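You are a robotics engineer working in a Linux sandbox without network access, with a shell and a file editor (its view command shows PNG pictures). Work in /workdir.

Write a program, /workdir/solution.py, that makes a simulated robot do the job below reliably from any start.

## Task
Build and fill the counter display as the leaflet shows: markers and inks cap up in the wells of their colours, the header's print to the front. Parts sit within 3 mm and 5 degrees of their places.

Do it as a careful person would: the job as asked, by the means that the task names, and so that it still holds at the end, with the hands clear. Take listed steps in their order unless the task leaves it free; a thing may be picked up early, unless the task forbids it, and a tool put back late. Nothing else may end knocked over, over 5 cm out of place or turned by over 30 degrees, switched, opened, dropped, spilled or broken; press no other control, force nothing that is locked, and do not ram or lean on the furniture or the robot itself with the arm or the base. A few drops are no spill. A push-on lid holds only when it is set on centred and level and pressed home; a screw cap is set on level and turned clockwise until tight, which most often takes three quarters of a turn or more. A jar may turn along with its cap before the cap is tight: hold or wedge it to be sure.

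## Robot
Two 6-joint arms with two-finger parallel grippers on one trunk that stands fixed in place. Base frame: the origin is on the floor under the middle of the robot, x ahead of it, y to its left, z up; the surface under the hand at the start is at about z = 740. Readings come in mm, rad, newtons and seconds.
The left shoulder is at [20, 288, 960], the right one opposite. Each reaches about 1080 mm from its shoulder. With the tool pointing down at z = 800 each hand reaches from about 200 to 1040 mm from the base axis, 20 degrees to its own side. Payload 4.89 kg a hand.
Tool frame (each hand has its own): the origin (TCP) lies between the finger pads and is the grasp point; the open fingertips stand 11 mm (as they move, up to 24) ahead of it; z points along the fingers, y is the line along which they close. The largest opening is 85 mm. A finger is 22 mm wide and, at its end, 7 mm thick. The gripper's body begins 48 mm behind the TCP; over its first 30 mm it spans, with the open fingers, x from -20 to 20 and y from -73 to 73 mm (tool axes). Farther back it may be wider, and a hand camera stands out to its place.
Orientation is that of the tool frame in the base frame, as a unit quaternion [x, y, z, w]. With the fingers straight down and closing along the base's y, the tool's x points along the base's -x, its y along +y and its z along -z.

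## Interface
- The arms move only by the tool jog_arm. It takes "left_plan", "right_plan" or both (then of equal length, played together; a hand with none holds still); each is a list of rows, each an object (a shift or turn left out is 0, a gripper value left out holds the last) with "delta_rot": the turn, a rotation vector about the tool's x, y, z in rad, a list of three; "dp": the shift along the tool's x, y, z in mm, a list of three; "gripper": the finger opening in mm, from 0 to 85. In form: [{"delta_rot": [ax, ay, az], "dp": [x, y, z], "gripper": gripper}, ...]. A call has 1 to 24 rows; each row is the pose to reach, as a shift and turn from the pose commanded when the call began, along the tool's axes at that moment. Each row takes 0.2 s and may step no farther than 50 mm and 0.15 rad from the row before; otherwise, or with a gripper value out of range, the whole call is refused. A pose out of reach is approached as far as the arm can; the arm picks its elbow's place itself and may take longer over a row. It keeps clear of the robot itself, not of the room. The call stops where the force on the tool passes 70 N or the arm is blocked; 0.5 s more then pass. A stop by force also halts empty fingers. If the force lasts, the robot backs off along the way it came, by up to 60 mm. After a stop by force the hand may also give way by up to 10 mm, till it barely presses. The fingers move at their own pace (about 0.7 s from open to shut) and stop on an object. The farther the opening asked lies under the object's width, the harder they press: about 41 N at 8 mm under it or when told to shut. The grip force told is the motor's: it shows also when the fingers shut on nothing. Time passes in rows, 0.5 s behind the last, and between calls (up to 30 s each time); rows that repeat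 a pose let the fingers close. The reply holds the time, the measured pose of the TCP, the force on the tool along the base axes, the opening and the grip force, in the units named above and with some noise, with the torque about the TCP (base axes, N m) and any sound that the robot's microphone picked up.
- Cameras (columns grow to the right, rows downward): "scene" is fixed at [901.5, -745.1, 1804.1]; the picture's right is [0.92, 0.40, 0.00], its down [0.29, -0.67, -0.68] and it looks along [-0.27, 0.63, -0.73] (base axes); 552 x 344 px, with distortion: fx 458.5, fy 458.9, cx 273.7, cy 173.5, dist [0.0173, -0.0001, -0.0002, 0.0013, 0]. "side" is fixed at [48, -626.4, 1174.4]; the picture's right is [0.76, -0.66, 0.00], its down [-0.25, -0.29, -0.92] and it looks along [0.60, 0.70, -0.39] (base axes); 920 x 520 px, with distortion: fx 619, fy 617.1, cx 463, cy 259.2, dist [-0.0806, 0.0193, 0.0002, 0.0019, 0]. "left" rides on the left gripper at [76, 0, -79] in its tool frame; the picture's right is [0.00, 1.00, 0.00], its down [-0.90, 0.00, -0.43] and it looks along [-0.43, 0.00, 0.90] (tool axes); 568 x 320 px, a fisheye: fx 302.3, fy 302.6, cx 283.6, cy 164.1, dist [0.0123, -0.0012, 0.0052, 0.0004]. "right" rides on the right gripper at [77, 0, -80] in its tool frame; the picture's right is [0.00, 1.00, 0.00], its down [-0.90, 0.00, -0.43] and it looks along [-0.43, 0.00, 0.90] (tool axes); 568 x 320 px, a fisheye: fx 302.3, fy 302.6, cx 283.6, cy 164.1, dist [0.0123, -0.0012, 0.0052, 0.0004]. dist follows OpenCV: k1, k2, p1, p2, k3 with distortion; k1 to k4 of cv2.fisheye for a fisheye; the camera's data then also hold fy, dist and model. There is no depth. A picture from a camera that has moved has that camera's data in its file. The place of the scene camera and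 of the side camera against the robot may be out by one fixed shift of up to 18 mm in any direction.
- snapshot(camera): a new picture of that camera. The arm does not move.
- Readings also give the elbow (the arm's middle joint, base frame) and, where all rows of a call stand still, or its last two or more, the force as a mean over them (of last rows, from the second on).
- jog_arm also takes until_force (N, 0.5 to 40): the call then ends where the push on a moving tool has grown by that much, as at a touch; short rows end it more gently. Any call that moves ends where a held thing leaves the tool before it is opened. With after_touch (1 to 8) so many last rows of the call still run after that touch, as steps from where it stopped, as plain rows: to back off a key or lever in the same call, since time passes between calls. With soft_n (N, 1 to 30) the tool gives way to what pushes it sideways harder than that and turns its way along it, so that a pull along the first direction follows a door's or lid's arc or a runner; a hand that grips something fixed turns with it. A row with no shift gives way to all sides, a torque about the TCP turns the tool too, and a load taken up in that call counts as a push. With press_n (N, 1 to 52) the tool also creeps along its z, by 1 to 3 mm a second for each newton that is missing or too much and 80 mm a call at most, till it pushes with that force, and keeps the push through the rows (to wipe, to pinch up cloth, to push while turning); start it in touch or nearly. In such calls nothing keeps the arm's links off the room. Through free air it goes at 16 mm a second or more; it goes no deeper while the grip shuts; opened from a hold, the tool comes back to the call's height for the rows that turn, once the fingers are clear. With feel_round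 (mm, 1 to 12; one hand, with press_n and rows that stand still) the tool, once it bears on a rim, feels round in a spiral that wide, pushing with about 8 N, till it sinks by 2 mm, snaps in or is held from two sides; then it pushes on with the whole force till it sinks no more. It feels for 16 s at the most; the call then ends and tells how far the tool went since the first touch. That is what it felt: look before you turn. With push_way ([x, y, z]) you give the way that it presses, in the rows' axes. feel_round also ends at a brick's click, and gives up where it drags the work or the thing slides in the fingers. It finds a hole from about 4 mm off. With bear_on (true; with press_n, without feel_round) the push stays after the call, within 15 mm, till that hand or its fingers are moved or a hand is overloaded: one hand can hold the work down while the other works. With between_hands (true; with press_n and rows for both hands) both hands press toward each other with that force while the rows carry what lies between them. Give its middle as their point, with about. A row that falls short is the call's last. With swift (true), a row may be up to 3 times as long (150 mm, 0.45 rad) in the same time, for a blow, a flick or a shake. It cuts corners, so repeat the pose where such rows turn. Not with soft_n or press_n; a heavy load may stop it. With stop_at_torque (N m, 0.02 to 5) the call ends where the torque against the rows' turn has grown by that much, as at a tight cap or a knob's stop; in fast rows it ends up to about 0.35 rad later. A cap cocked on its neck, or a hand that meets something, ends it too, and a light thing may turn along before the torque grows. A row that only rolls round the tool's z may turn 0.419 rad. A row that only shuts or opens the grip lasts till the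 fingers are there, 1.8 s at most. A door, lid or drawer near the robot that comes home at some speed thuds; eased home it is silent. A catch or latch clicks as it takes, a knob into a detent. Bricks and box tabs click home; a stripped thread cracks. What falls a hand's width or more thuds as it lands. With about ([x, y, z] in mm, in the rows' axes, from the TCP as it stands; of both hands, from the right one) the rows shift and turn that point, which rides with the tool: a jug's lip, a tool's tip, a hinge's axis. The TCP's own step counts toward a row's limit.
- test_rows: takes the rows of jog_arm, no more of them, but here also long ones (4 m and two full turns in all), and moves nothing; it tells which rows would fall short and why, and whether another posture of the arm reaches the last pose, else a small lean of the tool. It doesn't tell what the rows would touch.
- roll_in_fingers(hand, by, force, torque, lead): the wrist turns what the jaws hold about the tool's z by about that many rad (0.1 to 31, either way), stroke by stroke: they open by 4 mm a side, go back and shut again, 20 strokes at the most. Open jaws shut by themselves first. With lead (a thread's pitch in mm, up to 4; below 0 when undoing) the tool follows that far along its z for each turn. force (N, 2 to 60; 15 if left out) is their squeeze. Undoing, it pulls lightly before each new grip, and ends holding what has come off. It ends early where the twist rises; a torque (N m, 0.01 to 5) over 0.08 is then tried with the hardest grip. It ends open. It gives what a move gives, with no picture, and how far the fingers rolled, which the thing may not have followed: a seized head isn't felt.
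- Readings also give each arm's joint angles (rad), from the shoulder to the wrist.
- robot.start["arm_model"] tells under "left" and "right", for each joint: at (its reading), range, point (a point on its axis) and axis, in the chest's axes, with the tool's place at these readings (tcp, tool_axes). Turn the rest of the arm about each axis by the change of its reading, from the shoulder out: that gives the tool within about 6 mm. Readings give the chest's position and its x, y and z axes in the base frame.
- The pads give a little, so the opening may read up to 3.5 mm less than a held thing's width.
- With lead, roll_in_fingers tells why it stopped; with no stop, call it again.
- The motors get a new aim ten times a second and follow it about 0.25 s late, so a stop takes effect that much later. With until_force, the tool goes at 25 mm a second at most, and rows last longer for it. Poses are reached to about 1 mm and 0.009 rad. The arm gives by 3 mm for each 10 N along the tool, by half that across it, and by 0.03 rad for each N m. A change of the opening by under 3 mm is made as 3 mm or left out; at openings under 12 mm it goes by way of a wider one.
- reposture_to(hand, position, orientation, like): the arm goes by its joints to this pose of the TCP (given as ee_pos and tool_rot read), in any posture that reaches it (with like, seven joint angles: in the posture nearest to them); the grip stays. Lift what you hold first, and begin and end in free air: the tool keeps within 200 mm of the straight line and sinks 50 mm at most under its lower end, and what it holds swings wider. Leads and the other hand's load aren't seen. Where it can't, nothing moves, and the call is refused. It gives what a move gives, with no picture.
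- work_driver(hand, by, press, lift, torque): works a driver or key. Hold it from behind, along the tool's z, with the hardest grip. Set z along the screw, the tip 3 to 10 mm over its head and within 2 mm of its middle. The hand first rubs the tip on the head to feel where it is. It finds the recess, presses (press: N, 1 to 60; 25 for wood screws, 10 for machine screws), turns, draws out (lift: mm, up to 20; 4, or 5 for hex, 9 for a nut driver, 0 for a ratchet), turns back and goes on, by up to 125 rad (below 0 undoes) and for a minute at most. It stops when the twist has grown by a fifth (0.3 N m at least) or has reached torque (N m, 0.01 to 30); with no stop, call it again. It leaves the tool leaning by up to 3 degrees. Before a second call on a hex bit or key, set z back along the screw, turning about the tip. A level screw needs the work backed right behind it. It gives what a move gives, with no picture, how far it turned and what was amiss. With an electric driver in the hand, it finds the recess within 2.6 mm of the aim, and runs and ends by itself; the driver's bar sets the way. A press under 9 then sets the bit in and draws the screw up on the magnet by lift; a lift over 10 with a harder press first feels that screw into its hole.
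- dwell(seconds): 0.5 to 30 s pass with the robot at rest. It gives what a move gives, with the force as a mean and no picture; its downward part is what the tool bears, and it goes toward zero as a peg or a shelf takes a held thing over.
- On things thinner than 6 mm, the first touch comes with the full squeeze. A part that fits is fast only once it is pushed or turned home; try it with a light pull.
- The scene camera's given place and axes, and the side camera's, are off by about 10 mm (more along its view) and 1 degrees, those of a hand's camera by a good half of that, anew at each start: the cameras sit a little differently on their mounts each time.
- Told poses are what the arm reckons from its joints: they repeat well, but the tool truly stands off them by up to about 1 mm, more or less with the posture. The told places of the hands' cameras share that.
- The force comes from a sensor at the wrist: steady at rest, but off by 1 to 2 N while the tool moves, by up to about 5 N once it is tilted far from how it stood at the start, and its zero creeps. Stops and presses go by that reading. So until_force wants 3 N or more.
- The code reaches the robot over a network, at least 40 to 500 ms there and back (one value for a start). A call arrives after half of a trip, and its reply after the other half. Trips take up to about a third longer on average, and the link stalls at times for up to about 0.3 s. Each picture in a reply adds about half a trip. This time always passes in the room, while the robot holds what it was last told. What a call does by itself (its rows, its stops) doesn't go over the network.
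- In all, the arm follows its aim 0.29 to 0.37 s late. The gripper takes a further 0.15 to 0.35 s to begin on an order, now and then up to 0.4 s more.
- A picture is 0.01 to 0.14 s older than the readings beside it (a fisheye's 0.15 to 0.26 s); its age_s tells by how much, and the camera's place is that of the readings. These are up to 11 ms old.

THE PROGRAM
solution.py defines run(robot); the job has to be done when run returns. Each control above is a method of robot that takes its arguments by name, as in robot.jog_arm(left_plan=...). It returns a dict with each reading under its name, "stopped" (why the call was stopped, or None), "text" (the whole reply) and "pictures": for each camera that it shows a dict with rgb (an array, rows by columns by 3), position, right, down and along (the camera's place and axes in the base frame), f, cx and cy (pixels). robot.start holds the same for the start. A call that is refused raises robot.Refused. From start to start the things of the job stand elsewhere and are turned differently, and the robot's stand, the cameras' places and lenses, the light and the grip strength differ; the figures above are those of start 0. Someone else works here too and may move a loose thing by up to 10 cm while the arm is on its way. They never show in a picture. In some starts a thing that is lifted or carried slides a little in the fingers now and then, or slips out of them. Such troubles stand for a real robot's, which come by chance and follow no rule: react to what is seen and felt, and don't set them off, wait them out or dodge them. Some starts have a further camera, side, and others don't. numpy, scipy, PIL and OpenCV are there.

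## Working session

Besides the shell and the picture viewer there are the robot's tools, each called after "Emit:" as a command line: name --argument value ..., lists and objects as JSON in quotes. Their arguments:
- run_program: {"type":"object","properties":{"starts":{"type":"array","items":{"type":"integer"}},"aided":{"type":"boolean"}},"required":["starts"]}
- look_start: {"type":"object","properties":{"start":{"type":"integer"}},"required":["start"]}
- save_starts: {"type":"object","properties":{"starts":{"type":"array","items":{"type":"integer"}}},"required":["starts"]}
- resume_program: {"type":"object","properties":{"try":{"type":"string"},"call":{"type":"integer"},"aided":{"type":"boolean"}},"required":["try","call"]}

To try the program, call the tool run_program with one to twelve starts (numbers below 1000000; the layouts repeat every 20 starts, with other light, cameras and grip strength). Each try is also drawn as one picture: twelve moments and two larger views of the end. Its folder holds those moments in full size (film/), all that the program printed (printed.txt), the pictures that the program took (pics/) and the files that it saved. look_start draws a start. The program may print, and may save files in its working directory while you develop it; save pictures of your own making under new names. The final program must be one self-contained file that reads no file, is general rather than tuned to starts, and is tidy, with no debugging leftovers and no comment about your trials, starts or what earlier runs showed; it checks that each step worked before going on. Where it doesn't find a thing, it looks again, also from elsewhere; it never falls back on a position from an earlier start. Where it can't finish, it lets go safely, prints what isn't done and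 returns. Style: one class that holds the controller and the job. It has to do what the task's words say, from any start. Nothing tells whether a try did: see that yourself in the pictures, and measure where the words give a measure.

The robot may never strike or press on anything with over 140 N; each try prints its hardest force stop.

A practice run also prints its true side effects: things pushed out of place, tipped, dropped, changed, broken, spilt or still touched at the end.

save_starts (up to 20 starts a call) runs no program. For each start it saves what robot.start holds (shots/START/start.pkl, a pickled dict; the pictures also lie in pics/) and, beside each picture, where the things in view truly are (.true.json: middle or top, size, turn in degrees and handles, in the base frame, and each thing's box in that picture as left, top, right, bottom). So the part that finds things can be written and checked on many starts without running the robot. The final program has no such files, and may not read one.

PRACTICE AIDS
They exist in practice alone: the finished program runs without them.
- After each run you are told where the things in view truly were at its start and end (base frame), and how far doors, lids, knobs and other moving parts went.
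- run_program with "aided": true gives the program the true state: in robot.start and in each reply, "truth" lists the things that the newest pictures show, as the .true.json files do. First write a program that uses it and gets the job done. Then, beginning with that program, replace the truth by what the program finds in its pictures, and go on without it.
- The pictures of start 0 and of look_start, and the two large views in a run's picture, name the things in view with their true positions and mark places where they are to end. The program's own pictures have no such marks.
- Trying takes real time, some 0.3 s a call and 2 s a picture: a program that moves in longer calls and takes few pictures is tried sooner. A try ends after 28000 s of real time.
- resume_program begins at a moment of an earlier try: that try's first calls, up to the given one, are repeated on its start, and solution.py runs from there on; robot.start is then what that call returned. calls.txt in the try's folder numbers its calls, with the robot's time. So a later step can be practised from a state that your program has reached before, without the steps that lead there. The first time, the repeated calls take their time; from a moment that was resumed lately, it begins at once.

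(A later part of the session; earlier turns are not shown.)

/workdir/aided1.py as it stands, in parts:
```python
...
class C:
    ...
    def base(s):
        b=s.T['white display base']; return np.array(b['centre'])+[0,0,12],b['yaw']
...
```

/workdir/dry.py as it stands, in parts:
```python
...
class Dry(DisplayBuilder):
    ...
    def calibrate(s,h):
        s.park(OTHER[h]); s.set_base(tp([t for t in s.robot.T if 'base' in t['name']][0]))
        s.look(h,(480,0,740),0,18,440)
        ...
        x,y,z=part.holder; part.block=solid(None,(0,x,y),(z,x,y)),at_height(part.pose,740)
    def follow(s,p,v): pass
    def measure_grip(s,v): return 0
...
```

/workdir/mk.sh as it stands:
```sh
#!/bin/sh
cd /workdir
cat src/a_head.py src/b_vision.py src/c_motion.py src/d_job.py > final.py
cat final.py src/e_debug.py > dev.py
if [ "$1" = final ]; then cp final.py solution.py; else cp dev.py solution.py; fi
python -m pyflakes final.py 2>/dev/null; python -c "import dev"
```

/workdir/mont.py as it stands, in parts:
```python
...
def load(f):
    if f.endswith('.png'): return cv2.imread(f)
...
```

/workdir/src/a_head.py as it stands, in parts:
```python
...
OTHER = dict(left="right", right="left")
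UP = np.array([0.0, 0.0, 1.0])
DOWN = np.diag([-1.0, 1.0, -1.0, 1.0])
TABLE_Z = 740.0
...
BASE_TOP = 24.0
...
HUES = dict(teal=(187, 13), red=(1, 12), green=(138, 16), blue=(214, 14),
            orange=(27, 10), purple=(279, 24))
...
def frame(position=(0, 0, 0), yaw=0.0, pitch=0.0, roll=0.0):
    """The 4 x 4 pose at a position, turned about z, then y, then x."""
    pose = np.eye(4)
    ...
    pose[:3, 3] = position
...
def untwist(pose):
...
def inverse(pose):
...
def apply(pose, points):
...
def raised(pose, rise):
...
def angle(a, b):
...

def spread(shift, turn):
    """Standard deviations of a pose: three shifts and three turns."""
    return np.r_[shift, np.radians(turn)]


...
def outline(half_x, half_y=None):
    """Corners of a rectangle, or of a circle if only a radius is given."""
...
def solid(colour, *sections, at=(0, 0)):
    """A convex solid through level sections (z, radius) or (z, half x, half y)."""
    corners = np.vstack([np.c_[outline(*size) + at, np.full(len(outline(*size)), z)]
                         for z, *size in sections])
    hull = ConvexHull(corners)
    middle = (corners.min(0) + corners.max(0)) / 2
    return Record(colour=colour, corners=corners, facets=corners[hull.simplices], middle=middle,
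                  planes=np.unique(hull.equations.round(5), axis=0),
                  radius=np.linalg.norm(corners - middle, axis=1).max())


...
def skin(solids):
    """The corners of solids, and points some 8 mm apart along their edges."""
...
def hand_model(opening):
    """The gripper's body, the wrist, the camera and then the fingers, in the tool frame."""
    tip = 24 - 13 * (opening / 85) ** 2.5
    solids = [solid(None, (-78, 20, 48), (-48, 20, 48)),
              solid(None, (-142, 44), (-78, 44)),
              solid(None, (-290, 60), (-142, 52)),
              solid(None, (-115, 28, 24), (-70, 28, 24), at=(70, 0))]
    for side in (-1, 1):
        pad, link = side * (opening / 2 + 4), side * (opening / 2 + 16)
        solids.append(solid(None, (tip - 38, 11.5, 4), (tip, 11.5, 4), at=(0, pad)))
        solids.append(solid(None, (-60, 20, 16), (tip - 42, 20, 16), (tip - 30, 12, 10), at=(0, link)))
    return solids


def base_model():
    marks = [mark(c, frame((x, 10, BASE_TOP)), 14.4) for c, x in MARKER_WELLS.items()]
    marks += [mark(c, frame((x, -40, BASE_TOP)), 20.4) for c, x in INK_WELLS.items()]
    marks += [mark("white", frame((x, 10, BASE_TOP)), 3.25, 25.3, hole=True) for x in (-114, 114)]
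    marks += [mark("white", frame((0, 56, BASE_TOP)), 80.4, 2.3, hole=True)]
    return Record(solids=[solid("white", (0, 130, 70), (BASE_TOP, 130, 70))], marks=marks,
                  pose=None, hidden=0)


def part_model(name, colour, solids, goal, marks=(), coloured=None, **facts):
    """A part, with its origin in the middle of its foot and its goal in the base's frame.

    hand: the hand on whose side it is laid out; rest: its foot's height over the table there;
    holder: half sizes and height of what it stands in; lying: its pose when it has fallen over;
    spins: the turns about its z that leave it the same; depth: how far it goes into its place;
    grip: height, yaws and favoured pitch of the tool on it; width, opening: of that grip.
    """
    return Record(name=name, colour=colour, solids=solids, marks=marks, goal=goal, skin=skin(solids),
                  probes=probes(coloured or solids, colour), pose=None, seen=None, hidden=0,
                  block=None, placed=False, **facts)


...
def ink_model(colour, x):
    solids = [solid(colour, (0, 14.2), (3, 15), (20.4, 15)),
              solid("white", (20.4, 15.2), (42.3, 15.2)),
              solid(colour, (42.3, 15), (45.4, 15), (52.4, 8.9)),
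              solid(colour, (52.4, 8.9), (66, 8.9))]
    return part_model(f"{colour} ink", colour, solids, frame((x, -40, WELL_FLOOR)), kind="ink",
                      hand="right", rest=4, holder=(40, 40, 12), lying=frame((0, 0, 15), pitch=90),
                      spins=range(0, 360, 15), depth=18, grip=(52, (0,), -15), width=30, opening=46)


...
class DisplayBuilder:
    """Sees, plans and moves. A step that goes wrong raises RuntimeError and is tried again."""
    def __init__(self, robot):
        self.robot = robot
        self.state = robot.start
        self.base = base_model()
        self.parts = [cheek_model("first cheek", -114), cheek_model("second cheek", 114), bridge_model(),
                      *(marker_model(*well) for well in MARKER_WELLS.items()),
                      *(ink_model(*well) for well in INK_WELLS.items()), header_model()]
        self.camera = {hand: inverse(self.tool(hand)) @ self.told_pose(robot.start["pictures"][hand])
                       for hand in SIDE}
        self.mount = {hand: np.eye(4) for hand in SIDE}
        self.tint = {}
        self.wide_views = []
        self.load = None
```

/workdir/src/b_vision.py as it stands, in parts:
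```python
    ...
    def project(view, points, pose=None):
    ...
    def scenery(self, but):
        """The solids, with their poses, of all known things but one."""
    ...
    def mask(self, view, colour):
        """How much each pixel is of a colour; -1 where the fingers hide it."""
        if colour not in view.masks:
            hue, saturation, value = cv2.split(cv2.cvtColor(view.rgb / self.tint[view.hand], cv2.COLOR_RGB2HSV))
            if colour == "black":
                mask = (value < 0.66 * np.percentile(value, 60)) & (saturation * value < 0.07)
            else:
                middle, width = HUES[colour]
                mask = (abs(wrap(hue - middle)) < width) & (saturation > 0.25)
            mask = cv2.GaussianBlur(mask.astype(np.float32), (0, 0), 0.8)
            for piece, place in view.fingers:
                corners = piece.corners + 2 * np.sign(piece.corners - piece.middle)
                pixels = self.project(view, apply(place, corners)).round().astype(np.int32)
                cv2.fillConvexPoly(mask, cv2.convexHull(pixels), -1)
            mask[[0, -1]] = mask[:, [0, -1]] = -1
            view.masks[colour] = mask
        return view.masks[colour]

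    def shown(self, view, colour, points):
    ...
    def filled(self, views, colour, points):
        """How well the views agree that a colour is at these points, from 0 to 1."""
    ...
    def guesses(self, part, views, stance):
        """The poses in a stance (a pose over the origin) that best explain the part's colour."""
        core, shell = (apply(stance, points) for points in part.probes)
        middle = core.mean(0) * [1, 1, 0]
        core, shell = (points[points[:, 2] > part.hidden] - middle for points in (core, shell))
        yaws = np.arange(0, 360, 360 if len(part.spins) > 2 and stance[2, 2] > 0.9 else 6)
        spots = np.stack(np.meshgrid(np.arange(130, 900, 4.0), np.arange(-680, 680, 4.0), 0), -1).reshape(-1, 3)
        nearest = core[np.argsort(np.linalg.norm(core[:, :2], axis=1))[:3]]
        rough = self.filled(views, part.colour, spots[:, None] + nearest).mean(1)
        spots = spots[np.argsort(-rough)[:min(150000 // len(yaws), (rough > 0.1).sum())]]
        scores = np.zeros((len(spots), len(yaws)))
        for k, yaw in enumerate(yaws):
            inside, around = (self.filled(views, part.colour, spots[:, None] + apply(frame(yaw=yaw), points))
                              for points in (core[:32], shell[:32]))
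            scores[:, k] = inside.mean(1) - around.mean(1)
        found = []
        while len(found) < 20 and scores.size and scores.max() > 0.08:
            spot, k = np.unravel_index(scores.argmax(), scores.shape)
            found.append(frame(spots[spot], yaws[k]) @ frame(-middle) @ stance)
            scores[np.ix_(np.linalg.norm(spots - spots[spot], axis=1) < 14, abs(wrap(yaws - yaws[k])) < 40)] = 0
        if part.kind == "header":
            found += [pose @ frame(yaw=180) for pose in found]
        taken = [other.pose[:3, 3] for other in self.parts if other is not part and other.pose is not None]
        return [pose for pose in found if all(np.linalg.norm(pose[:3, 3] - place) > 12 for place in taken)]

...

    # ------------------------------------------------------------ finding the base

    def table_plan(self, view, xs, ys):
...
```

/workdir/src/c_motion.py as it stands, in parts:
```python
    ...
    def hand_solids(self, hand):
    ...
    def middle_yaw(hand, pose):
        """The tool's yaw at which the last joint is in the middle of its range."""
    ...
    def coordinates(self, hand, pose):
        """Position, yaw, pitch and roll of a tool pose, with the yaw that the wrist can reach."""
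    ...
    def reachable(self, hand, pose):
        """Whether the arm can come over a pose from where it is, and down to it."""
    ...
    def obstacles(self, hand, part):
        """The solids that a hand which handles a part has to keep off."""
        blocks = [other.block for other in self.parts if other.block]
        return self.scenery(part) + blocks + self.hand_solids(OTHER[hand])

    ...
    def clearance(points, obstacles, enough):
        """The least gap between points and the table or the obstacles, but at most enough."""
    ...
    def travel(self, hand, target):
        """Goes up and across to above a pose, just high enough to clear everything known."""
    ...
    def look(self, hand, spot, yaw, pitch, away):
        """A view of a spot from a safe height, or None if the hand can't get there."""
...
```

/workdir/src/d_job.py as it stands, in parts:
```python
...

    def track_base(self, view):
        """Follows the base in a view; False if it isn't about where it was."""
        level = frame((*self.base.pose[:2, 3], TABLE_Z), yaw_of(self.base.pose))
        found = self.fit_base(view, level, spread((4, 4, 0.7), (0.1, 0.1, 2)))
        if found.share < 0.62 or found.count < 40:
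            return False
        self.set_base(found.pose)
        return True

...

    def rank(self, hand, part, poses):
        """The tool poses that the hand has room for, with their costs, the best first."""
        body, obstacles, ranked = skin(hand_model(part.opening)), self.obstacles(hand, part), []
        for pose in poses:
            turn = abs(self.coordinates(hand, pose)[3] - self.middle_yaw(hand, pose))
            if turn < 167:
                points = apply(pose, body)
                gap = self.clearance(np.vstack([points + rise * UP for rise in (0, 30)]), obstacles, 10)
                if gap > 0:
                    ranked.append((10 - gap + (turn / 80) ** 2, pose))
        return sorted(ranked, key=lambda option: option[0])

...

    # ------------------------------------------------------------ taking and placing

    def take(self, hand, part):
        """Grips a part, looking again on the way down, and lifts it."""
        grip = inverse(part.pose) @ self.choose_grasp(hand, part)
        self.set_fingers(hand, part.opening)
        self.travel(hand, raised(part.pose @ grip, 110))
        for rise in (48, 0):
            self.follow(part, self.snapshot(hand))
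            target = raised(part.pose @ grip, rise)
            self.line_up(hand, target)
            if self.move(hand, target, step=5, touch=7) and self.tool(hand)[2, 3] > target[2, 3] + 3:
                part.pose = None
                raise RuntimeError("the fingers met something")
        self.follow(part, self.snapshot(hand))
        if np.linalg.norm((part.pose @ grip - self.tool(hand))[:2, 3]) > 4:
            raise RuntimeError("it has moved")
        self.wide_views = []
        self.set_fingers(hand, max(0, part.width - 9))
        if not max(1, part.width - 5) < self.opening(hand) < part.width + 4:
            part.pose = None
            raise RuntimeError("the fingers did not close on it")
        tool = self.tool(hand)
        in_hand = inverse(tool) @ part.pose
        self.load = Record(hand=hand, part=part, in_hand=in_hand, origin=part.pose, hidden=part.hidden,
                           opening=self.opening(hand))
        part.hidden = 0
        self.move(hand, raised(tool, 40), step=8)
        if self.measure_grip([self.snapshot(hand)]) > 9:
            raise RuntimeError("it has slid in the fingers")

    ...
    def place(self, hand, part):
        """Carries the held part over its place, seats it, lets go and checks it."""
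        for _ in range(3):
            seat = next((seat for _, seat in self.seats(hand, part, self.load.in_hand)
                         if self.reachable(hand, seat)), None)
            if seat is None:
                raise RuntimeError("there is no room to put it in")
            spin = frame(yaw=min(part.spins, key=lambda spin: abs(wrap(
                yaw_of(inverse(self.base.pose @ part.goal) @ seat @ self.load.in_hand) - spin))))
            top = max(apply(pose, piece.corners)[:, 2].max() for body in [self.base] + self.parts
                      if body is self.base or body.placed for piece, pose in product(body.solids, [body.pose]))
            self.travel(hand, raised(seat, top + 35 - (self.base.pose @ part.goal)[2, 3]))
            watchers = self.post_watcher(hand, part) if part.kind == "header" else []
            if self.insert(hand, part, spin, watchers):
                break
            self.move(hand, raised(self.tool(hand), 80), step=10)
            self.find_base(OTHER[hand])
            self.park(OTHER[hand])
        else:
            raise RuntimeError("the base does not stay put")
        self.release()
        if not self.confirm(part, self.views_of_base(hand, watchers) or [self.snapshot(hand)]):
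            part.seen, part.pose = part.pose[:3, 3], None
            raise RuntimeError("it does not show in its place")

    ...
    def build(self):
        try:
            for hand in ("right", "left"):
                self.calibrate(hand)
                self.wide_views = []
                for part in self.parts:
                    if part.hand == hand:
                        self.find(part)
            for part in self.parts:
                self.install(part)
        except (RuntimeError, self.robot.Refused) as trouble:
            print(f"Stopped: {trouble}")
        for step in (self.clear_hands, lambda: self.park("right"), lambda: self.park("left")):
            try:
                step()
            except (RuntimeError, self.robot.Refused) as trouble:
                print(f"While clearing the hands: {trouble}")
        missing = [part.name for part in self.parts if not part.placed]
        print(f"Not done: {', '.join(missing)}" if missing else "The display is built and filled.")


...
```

```bash
cd /workdir && python - <<'E'
s=open('src/d_job.py').read()
a=s.index('    def rank(self'); b=s.index('    # ------------------------------------------------------------ taking and placing')
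s=s[:a]+'''    def best_pose(self, hand, part, poses):
        """Of tool poses, the one in reach with the most room and the least turn of the wrist."""
        body, obstacles, ranked = skin(hand_model(part.opening)), self.obstacles(hand, part), []
        for pose in poses:
            turn = abs(self.coordinates(hand, pose)[3] - self.middle_yaw(hand, pose))
            if turn < 167:
                points = apply(pose, body)
                gap = self.clearance(np.vstack([points, points + 30 * UP]), obstacles, 10)
                if gap > 0:
                    ranked.append(Record(pose=pose, cost=10 - gap + (turn / 80) ** 2))
        ranked.sort(key=lambda option: option.cost)
        return next((option for option in ranked if self.reachable(hand, option.pose)), None)

    def best_seat(self, hand, part, in_hand):
        """The best tool pose that puts a held part in its place."""
        goal = self.base.pose @ part.goal
        return self.best_pose(hand, part, [goal @ frame(yaw=spin) @ inverse(in_hand) for spin in part.spins])

    @staticmethod
    def grasps(part, yaw, pitch):
        """Tool poses on a part, high enough to keep the fingers off what it lies on."""
        upright = part.pose[2, 2] > 0.9
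        pose = part.pose if upright else spun(part, part.pose, np.cross(UP, part.pose[:3, 2]))
        fingers = np.vstack([piece.corners for piece in hand_model(part.width)[4:]])
        floor = max(TABLE_Z, apply(pose, part.skin)[:, 2].min() - (20 if upright else 0))
        for spin in part.spins:
            tool = pose @ frame(yaw=spin) @ frame((0, 0, part.grip[0]), yaw, pitch) @ DOWN
            if angle(tool[:3, 2], -UP) < 48 and abs(tool[2, 1]) < 0.2:
                yield raised(tool, max(0, floor + 1.5 - apply(tool, fingers)[:, 2].min()))

    def choose_grasp(self, hand, part):
        """The tool pose from which a part can best be both taken and put in its place."""
        _, yaws, favoured = part.grip
        upright = part.pose[2, 2] > 0.9
        pitches = [favoured + d for d in (0, -10, 10, 20, -20)] if upright else [-45, 45, -60, 60, -75, 75]
        options = []
        for order, pitch in enumerate(pitches):
            for yaw in yaws:
                grasp = self.best_pose(hand, part, self.grasps(part, yaw, pitch))
                seat = grasp and self.best_seat(hand, part, self.in_hand(part, grasp.pose))
                if seat:
                    options.append(Record(pose=grasp.pose, cost=grasp.cost + seat.cost + order))
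            if any(option.cost < 12 + order for option in options):
                break
        if not options:
            part.pose = None
            raise RuntimeError("there is no room to take it")
        return min(options, key=lambda option: option.cost).pose

    @staticmethod
    def in_hand(part, tool):
        return inverse(tool) @ spun(part, part.pose, tool[:3, 1])

'''+s[b:]
s=s.replace('''        in_hand = inverse(tool) @ part.pose
        self.load = Record(hand=hand, part=part, in_hand=in_hand, origin=part.pose, hidden=part.hidden,
                           opening=self.opening(hand))
''','''        in_hand = self.in_hand(part, tool)
        self.load = Record(hand=hand, part=part, in_hand=in_hand, origin=tool @ in_hand, hidden=part.hidden,
                           opening=self.opening(hand))
''')
a=s.index('            seat = next((seat for _, seat in self.seats'); b=s.index('            watchers = self.post_watcher')
s=s[:a]+'''            seat = self.best_seat(hand, part, self.load.in_hand)
            if seat is None:
                raise RuntimeError("there is no room to put it in")
            goal = self.base.pose @ part.goal
            spin = inverse(goal) @ seat.pose @ self.load.in_hand
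            tops = [apply(other.pose, other.skin)[:, 2].max() for other in self.parts if other.placed]
            self.travel(hand, raised(seat.pose, max(tops, default=TABLE_Z + BASE_TOP) + 35 - goal[2, 3]))
'''+s[b:]
open('src/d_job.py','w').write(s)
s=open('src/a_head.py').read()
s=s.replace('''def spread(shift, turn):''','''def spun(part, pose, direction):
    """A round part's pose, turned about its axis until its y lies along a direction."""
    x, y = direction @ pose[:3, :2]
    return pose @ frame(yaw=np.degrees(np.arctan2(-x, y))) if part.round else pose


def spread(shift, turn):''')
s=s.replace("block=None, placed=False, **facts)","block=None, placed=False, round=len(facts[\"spins\"]) > 2, **facts)")
open('src/a_head.py','w').write(s)
s=open('src/b_vision.py').read()
s=s.replace("len(part.spins) > 2 and stance","part.round and stance")
open('src/b_vision.py','w').write(s)
E
./mk.sh; (python dry.py 0 1 2 3 4 5 6 7 8 9 > d1.txt &  python dry.py 10 11 12 13 14 15 16 17 18 19 > d2.txt; wait); cat d1.txt d2.txt | grep -v "is built" | cut -c1-330
```

```text
0 -49 20 s 236 1920 54 (62, 'second cheek', 'left', array([635., -63., 797.])) [[0,-10,-49,915],[0,-10,-49,1005],[90,0,-49,991],[45,0,41,1035],[-45,0,-49,1032],[45,0,-49,1032],[0,0,-49,1032],[15,0,-49,1032],[0,0,-49,1032],[-52,-15,41,968],[38,-15,56,968],[-7,-15,56,968],[-90,0,-49,1098]]
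1 91 21 s 242 2043 60 (66, 'red marker', 'right', array([ 612., -285.,  867.])) [[0,-10,-89,915],[0,-10,-89,915],[-90,0,-89,886],[-45,0,16,1035],[-45,0,91,1032],[45,0,91,1032],[-15,0,91,1032],[0,0,91,1032],[0,0,91,1032],[-18,-15,181,968],[-18,-15,181,968],[-3,-15,181,968],[90,0,-89,1098]]
2 127 20 s 236 1926 57 (95, 'red marker', 'right', array([ 662., -285.,  873.])) [[0,-10,-53,960],[0,-10,-53,915],[-90,0,-53,886],[-45,0,7,1035],[-45,0,-53,1032],[45,0,-53,1032],[-15,0,-53,1032],[0,0,-53,1032],[0,0,-53,1032],[-42,-15,-143,968],[-42,-15,-128,968],[-12,-15,-128,968],[90,0,-53,1098]]
3 -167 16 s 238 1936 54 (72, 'header', 'left', array([718., 200., 933.])) [[0,-10,13,1035],[0,-10,13,915],[-90,0,13,871],[-45,0,28,1035],[-45,0,13,1032],[-45,0,13,1032],[-15,0,13,1032],[0,0,13,1032],[-15,0,13,1032],[-8,-15,-77,968],[-8,-15,-62,968],[-8,-15,-62,968],[90,0,13,1098]]
4 8 12 s 237 1962 54 (104, 'orange marker', 'right', array([ 513., -445.,  867.])) [[0,-10,8,915],[0,-10,8,1035],[-90,0,8,871],[-45,0,23,1035],[-45,0,8,1032],[-45,0,8,1032],[-15,0,8,1032],[0,0,8,1032],[-15,0,8,1032],[-52,-15,98,968],[-37,-15,98,968],[-22,-15,98,968],[-90,0,8,1098]]
5 17 16 s 238 1949 58 (113, 'header', 'left', array([668., 250., 933.])) [[0,-10,17,900],[0,-10,17,945],[-90,0,17,871],[-45,0,32,1035],[-45,0,17,1032],[45,0,17,1032],[-15,0,17,1032],[0,0,17,1032],[0,0,17,1032],[27,-15,107,968],[-138,-25,107,968],[-3,-15,107,968],[-90,0,17,1098]]
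6 -6 17 s 235 1902 54 (80, 'second cheek', 'left', array([548., -31., 797.])) [[0,-10,-6,900],[0,-10,-6,1005],[90,0,-6,871],[-45,0,39,1035],[-45,0,-6,1032],[45,0,-6,1032],[0,0,-6,1032],[0,0,-6,1032],[0,0,-6,1032],[-40,-15,84,968],[-25,-15,84,968],[-10,-15,84,968],[-90,0,-6,1098]]
7 -162 15 s 237 1924 54 (57, 'red marker', 'right', array([ 663., -285.,  867.])) [[0,-10,18,1005],[0,-10,18,915],[-90,0,18,871],[-45,0,18,1035],[-45,0,18,1032],[45,0,18,1032],[-15,0,18,1032],[0,0,18,1032],[0,0,18,1032],[-53,-15,-72,968],[52,-15,-57,968],[-8,-15,-57,968],[90,0,18,1098]]
8 86 17 s 242 2049 59 (79, 'black marker', 'right', array([ 663., -290.,  867.])) [[0,-10,-94,915],[0,-10,-94,915],[90,0,-94,886],[-45,0,26,1035],[-45,0,86,1032],[45,0,86,1032],[0,0,86,1032],[0,0,86,1032],[0,0,86,1032],[41,-15,176,968],[-34,-15,176,968],[11,-15,176,968],[90,0,-94,1098]]
9 75 14 s 243 2058 58 (86, 'orange marker', 'right', array([ 562., -295.,  867.])) [[0,-10,-105,915],[0,-10,-105,960],[90,0,-105,886],[45,0,30,1035],[-45,0,75,1032],[45,0,75,1032],[0,0,75,1032],[15,0,75,1032],[0,0,75,1032],[-22,-15,165,968],[-22,-15,165,968],[8,-15,165,968],[90,0,-105,1098]]
10 -23 20 s 238 1925 53 (65, 'orange marker', 'right', array([ 612., -345.,  867.])) [[0,-10,-23,900],[0,-10,-23,1035],[90,0,-23,991],[-45,0,37,1035],[-45,0,-23,1032],[45,0,-23,1032],[0,0,-23,1032],[0,0,-23,1032],[0,0,-23,1032],[23,-15,67,968],[53,-15,82,968],[-7,-15,82,968],[-90,0,-23,1098]]
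11 -86 19 s 241 2021 54 (41, 'header', 'left', array([668., 300., 933.])) [[0,-10,-86,990],[0,-10,-86,1005],[90,0,-86,991],[-45,0,34,1035],[-45,0,94,1032],[45,0,94,1032],[0,0,94,1032],[0,0,94,1032],[0,0,94,1032],[-35,-15,4,968],[-35,-15,19,968],[10,-15,19,968],[-90,0,-86,1098]]
12 -48 19 s 237 1910 54 (68, 'header', 'left', array([618., 350., 933.])) [[0,-10,-48,900],[0,-10,-48,1005],[90,0,-48,976],[45,0,42,1035],[-45,0,-48,1032],[45,0,-48,1032],[0,0,-48,1032],[15,0,-48,1032],[0,0,-48,1032],[23,-15,42,968],[53,-15,57,968],[8,-15,57,968],[-90,0,-48,1098]]
13 -5 15 s 235 1895 54 (31, 'header', 'left', array([668., 350., 933.])) [[0,-10,-5,915],[0,-10,-5,1005],[90,0,-5,871],[45,0,40,1035],[-45,0,-5,1032],[45,0,-5,1032],[0,0,-5,1032],[15,0,-5,1032],[0,0,-5,1032],[-30,-15,85,968],[-15,-15,85,968],[0,-15,85,968],[-90,0,-5,1098]]
14 126 21 s 237 1963 58 (76, 'black ink', 'right', array([623., -64., 793.])) [[0,-10,-54,1035],[0,-10,-54,915],[-90,0,-54,886],[-45,0,21,1035],[-45,0,-54,1032],[45,0,-54,1032],[-15,0,-54,1032],[0,0,-54,1032],[0,0,-54,1032],[-46,-15,-144,968],[-46,-15,-129,968],[-1,-15,-129,968],[90,0,-54,1098]]
15 45 17 s 235 1925 54 (65, 'red ink', 'right', array([571.,  61., 793.])) [[0,-10,45,915],[0,-10,45,1005],[90,0,45,871],[45,0,30,1035],[-45,0,45,1032],[45,0,45,1032],[0,0,45,1032],[15,0,45,1032],[0,0,45,1032],[23,-15,135,968],[38,-15,135,968],[8,-15,135,968],[-90,0,45,1098]]
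16 75 17 s 246 2143 58 (23, 'red ink', 'right', array([598.,  56., 793.])) [[0,-10,-105,1005],[0,-10,75,1035],[90,0,-105,991],[-45,0,30,1035],[-45,0,75,1032],[45,0,75,1032],[0,0,75,1032],[0,0,75,1032],[0,0,75,1032],[15,-15,165,968],[30,-15,165,968],[0,-15,165,968],[90,0,-105,1098]]
blue ink: there is no room to take it
blue ink: there is no room to take it
blue ink: there is no room to take it
blue ink: there is no room to take it
blue ink: there is no room to take it
blue ink: there is no room to take it
Stopped: the blue ink could not be put in
Not done: blue ink, red ink, header
17 115 27 s 189 1663 74 (34, 'black ink', 'right', array([634.,   4., 793.])) [[0,-10,-65,1035],[0,-10,-65,960],[90,0,-65,991],[45,0,25,1035],[-45,0,115,1032],[45,0,115,1032],[0,0,115,1032],[15,0,115,1032],[0,0,115,1032],[-43,-15,190,968]]
18 -18 13 s 237 1922 53 (58, 'second cheek', 'left', array([564.,  38., 797.])) [[0,-10,-18,915],[0,-10,-18,1035],[90,0,-18,991],[45,0,42,1035],[-45,0,-18,1032],[45,0,-18,1032],[0,0,-18,1032],[15,0,-18,1032],[0,0,-18,1032],[-19,-15,72,968],[-19,-15,87,968],[26,-15,87,968],[-90,0,-18,1098]]
19 52 13 s 238 2013 56 (82, 'red ink', 'right', array([446., -24., 793.])) [[0,-10,-128,915],[0,-10,52,945],[-90,0,-128,871],[-45,0,37,1035],[-45,0,52,1032],[45,0,52,1032],[-15,0,52,1032],[0,0,52,1032],[-15,0,52,1032],[-59,-15,142,968],[46,-15,142,968],[-14,-15,142,968],[90,0,-128,1098]]
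```

```bash
cd /workdir && python - <<'E'
s=open('src/d_job.py').read()
s=s.replace("if turn < 167:","if turn < 170:")
s=s.replace("(0, -10, 10, 20, -20)]","(0, -10, 10, 20, -20, 40)]")
s=s.replace('''    def track_base(self, view):''','''    def find_leaflet(self, hand):
        """Finds the leaflet's stand behind the base, so that the hands keep off it."""
        spot = self.base.pose[:3, 3] + (230, 0, 40)
        views = [view for yaw in (-25, 25) if (view := self.look(hand, spot, yaw, -10, 560))]
        if views:
            self.leaflet = self.leaflet_block(views)

    def track_base(self, view):''')
s=s.replace('''                self.calibrate(hand)
''','''                self.calibrate(hand)
                if self.leaflet is None:
                    self.find_leaflet(hand)
''')
open('src/d_job.py','w').write(s)
s=open('src/a_head.py').read()
s=s.replace("spins=range(0, 360, 15), depth=18","spins=range(0, 360, 5), depth=18")
s=s.replace('''        self.load = None
''','''        self.leaflet = None
        self.load = None
''')
s=s.replace('''    corners = np.vstack([np.c_[outline(*size) + at, np.full(len(outline(*size)), z)]
                         for z, *size in sections])
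    hull''','''    return hull_of(colour, np.vstack([np.c_[outline(*size) + at, np.full(len(outline(*size)), z)]
                                      for z, *size in sections]))


def hull_of(colour, corners):
    hull''')
open('src/a_head.py','w').write(s)
s=open('src/c_motion.py').read()
s=s.replace('''        blocks = [other.block for other in self.parts if other.block]
        return self.scenery(part) + blocks + self.hand_solids(OTHER[hand])''','''        blocks = [other.block for other in self.parts] + [self.leaflet]
        return self.scenery(part) + [block for block in blocks if block] + self.hand_solids(OTHER[hand])''')
open('src/c_motion.py','w').write(s)
s=open('src/b_vision.py').read()
s=s.replace('''            else:
                middle, width = HUES[colour]''','''            elif colour == "white":
                mask = (value > 1.25 * np.percentile(value, 45)) & (saturation < 0.2)
            else:
                middle, width = HUES[colour]''')
s=s.replace('''    # ------------------------------------------------------------ finding the base
''','''    def leaflet_block(self, views):
        """The wedge that the leaflet's stand takes up, and its pose; None if no such white face shows."""
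        def on_face(across, heights):
            return [(x, 0.53 * z, z) for x, z in product(across, heights)]

        across = np.linspace(-200, 200, 7)
        face = on_face(across, (8, 50, 120))
        around = on_face(across, (-10,)) + on_face((-222, 222), (8, 50, 120))
        xs = np.arange(self.base.pose[0, 3] + 60, 1000, 6)
        spots = np.stack(np.meshgrid(xs, np.arange(-450, 450, 10), TABLE_Z), -1).reshape(-1, 1, 3)
        best, pose = 0.35, None
        for yaw in range(-125, -54, 3):
            inside, outside = (self.filled(views, "white", spots + apply(frame(yaw=yaw), points)).mean(1)
                               for points in (face, around))
            if (inside - outside).max() > best:
                best, pose = (inside - outside).max(), frame(spots[(inside - outside).argmax(), 0], yaw)
        corners = on_face((-215, 215), (0, 265)) + list(product((-215, 215), (195,), (0, 265)))
        return None if pose is None else (hull_of(None, np.array(corners)), pose)

    # ------------------------------------------------------------ finding the base
''')
open('src/b_vision.py','w').write(s)
E
./mk.sh
cat > tl.py <<'E'
from final import *
import pickle,time
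np.set_printoptions(suppress=True)
RUNS=['runs/006_start0']+[f'runs/007_start{i}' for i in(1,2,3,4,9,17)]
for f in RUNS:
    L=pickle.load(open(f+'/log.pkl','rb')); st=pickle.load(open('shots/0/start.pkl','rb'))
    class R:
        start=st
        def snapshot(s,camera): p=dict(e['pic']); p['rgb']=cv2.imdecode(p['rgb'],1); return dict(pictures={camera:p})
    b=DisplayBuilder(R()); b.mount=pickle.load(open(f+'/mount.pkl','rb')); V=[]
    for i in (0,4,6):
        e=L[i]; b.state=e['st']; V.append(b.snapshot('right'))
    g=np.median(V[0].rgb.reshape(-1,3),0); b.tint['right']=g/g.mean()
    T=L[0]['truth']; b.base.pose=frame(T['white display base']['centre']); t=time.time()
    r=b.leaflet_block(V[:2]); t=T['leaflet']; P=frame((*t['centre'][:2],740),t['yaw'])@frame((0,-96,0))
    print(f, None if r is None else (untwist(inverse(P)@r[1])*[1,1,1,57,57,57]).round())
E
time python tl.py; python dry.py 17 13 | cut -c1-330
```

```text
runs/006_start0 None
runs/007_start1 None
runs/007_start2 None
runs/007_start3 None
runs/007_start4 None
runs/007_start9 [-65.  -2.   0.   0.   0.   0.]
runs/007_start17 None
real	0m12.876s
user	0m15.442s
sys	0m0.743s
Traceback (most recent call last):
  File "/workdir/dry.py", line 50, in <module>
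    r=Fake(n); b=Dry(r); r.b=b; b.cur=b.parts[0]; b.out=[]; t=time.time(); b.build()
                                                                           ~~~~~~~^^
  File "/workdir/final.py", line 1103, in build
    self.find_leaflet(hand)
    ~~~~~~~~~~~~~~~~~^^^^^^
  File "/workdir/final.py", line 813, in find_leaflet
    self.leaflet = self.leaflet_block(views)
                   ~~~~~~~~~~~~~~~~~~^^^^^^^
  File "/workdir/final.py", line 548, in leaflet_block
    inside, outside = (self.filled(views, "white", spots + apply(frame(yaw=yaw), points)).mean(1)
    ^^^^^^^^^^^^^^^
  File "/workdir/final.py", line 548, in <genexpr>
    inside, outside = (self.filled(views, "white", spots + apply(frame(yaw=yaw), points)).mean(1)
                       ~~~~~~~~~~~^^^^^^^^^^^^^^^^^^^^^^^^^^^^^^^^^^^^^^^^^^^^^^^^^^^^^^^
  File "/workdir/final.py", line 487, in filled
    values = np.array([self.shown(view, colour, points) for view in views])
                       ~~~~~~~~~~^^^^^^^^^^^^^^^^^^^^^^
  File "/workdir/final.py", line 473, in shown
    mask = self.mask(view, colour)
  File "/workdir/final.py", line 454, in mask
    if colour not in view.masks:
                     ^^^^^^^^^^
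AttributeError: 'str' object has no attribute 'masks'
```

```bash
cd /workdir && cat >> tl.py <<'E'
    if f[-1] in '01':
        for v in V:
            im=(v.rgb*255).astype(np.uint8).copy(); m=b.mask(v,'white'); im[m>.5]=(im[m>.5]*[1,.6,1]).astype(np.uint8)
            for q in b.project(v,apply(P,[(x,.53*z,z) for x in np.linspace(-210,210,7) for z in (0,50,120,200)])): cv2.circle(im,tuple(q.round().astype(int)),2,(255,0,0),-1)
            ims=globals().setdefault('ims',[]); ims.append(im[::-1,::-1,::-1])
cv2.imwrite('m.png',np.vstack([np.hstack(ims[:3]),np.hstack(ims[3:6])]))
E
python tl.py >/dev/null
```

```text
(no output)
```

View /workdir/m.png

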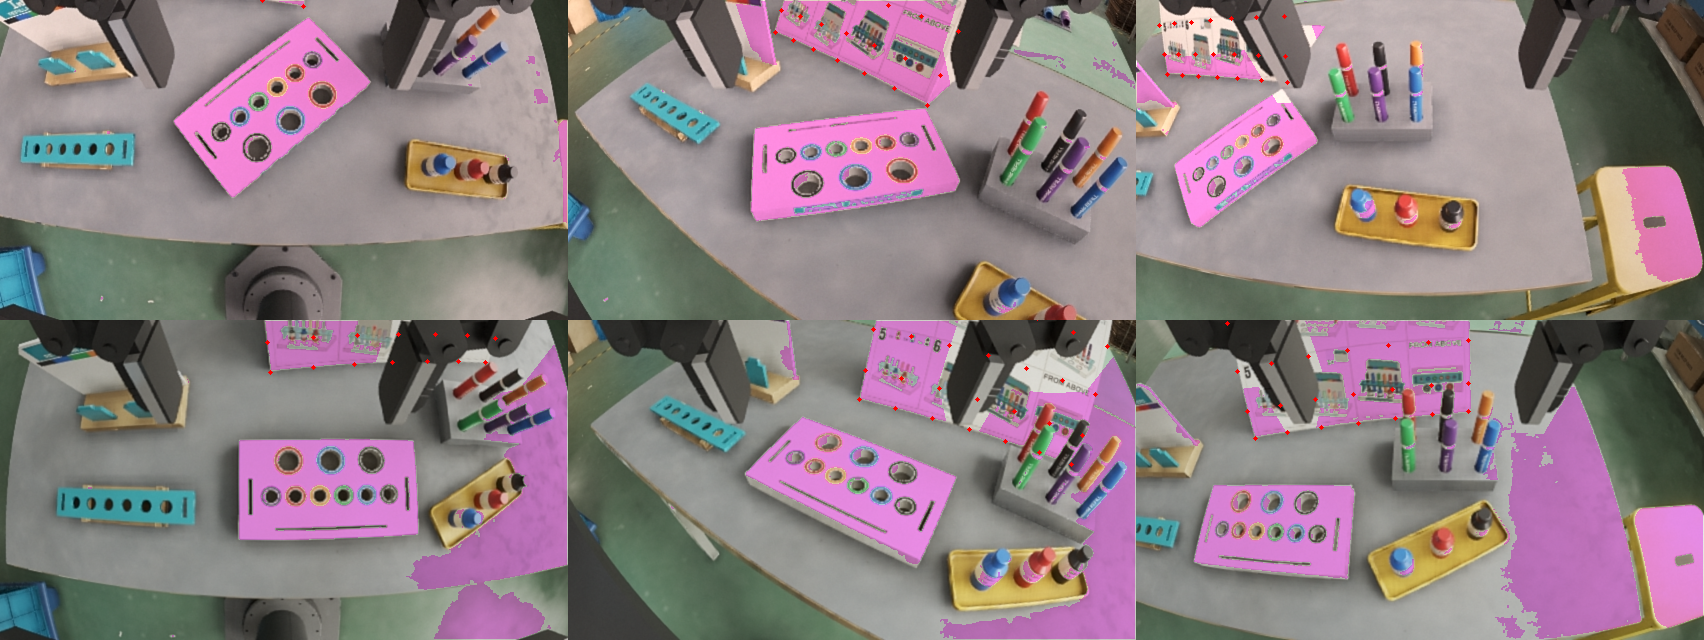

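```bash
cd /workdir && python - <<'E'
s=open('src/a_head.py').read()
a=s.index("    for side in (-1, 1):\n        pad"); b=s.index("def base_model")
s=s[:a]+'''    pad = [(11.5, y, tip + z) for y, z in ((0, 0), (7.5, 0), (0, -38), (11, -38))]
    link = [(12, 0, tip - 36), (12, 13, tip - 36), (20, 31, tip - 47), (20, 31, -66), (20, 0, -66)]
    for side, profile in product((-1, 1), (pad, link)):
        solids.append(hull_of(None, np.array([(x * k, side * (opening / 2 + y), z)
                                              for (x, y, z), k in product(profile, (-1, 1))])))
    return solids


'''+s[b:]
open('src/a_head.py','w').write(s)
s=open('src/b_vision.py').read()
s=s.replace('''                mask = (value > 1.25 * np.percentile(value, 45)) & (saturation < 0.2)
''','''                mask = cv2.morphologyEx(value * (1 - saturation), cv2.MORPH_CLOSE, np.ones((5, 5)))
''')
s=s.replace("corners = piece.corners + 2 * np.sign(piece.corners - piece.middle)","corners = piece.corners + 1.5 * np.sign(piece.corners - piece.middle)")
a=s.index("    def leaflet_block"); b=s.index("    # ------------------------------------------------------------ finding the base")
s=s[:a]+'''    def leaflet_block(self, views):
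        """The wedge that the leaflet's stand takes up, and its pose; None if no such white face shows."""
        def on_face(across, heights):
            return [(x, 0.53 * z, z) for x, z in product(across, heights)]

        across, heights = np.linspace(-195, 195, 12), (20, 60, 100, 140)
        within = on_face(across, (7,)) + on_face((-202, 202), heights)
        without = on_face(across, (-7,)) + on_face((-218, 218), heights)
        xs = np.arange(self.base.pose[0, 3] + 60, 1000, 6)
        spots = np.stack(np.meshgrid(xs, np.arange(-450, 450, 8), TABLE_Z), -1).reshape(-1, 1, 3)
        best, pose = 0.04, None
        for yaw in range(-126, -53, 3):
            inside, outside = (np.array([self.shown(view, "white", spots + apply(frame(yaw=yaw), points))
                                         for view in views]) for points in (within, without))
            score = np.where((inside >= 0) & (outside >= 0), np.clip(inside - outside, -0.15, 0.15), 0).mean((0, 2))
            if score.max() > best:
                best, pose = score.max(), frame(spots[score.argmax(), 0], yaw)
        corners = on_face((-215, 215), (0, 265)) + list(product((-215, 215), (195,), (0, 265)))
        return None if pose is None else (hull_of(None, np.array(corners)), pose)

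'''+s[b:]
open('src/b_vision.py','w').write(s)
s=open('dry.py').read()
s=s.replace("    def follow(s","    def leaflet_block(s,v): return s.robot.leaf[0]\n    def follow(s")
open('dry.py','w').write(s)
s=open('tl.py').read()
s=s[:s.index("    if f[-1]")].replace("V[:2]","V[1:]")+'''
ims=[]
for i in (14,16,19,31,34,64):
    e=L[i]; b.state=e['st']; v=b.snapshot(e['hand']); b.tint['left']=b.tint['right']
    im=(v.rgb*255).astype(np.uint8).copy(); m=(b.mask(v,'white')<0).astype(np.uint8); im[cv2.morphologyEx(m,cv2.MORPH_GRADIENT,np.ones((2,2)))>0]=(255,0,0); ims.append(im[::-1,::-1,::-1][:200])
cv2.imwrite('m.png',np.vstack([np.hstack(ims[:3]),np.hstack(ims[3:6])]))
'''
open('tl.py','w').write(s)
E
./mk.sh; python tl.py;  python dry.py 17 13 16| cut -c1-330
```

```text
runs/006_start0 [9. 2. 0. 0. 0. 2.]
runs/007_start1 [-2. -1.  0.  0.  0. -2.]
runs/007_start2 [ 156. -176.    0.    0.    0.   40.]
runs/007_start3 [-1. -3.  0.  0.  0. -1.]
runs/007_start4 [-2. -1.  0.  0.  0.  0.]
runs/007_start9 [7. 6. 0. 0. 0. 2.]
runs/007_start17 [8. 1. 0. 0. 0. 1.]
The display is built and filled.
17 115 22 s 249 2156 57 (33, 'black ink', 'right', array([634.,   4., 793.])) [[0,-10,-65,1035],[0,-10,-65,945],[90,0,-65,991],[45,0,25,1035],[-45,0,100,1032],[45,0,100,1032],[0,0,100,1032],[15,0,100,1032],[0,0,100,1032],[7,-15,190,968],[-3,-15,195,968],[7,-15,200,968],[90,0,-65,1098]]
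The display is built and filled.
13 -5 20 s 238 1922 56 (31, 'header', 'left', array([668., 350., 933.])) [[0,-10,-5,915],[0,-10,-5,1005],[90,0,-5,871],[45,0,40,1035],[-45,0,10,1032],[45,0,10,1032],[0,0,10,1032],[15,0,10,1032],[0,0,10,1032],[-30,-15,85,968],[10,-15,85,968],[0,-15,85,968],[-90,0,-5,1098]]
The display is built and filled.
16 75 22 s 250 2177 56 (23, 'red ink', 'right', array([598.,  56., 793.])) [[0,-10,-105,1005],[0,-10,75,1035],[90,0,-105,991],[-45,0,30,1035],[-45,0,60,1032],[45,0,60,1032],[0,0,60,1032],[0,0,60,1032],[0,0,60,1032],[-10,-15,165,968],[15,-15,165,968],[0,-15,165,968],[90,0,-105,1098]]
```

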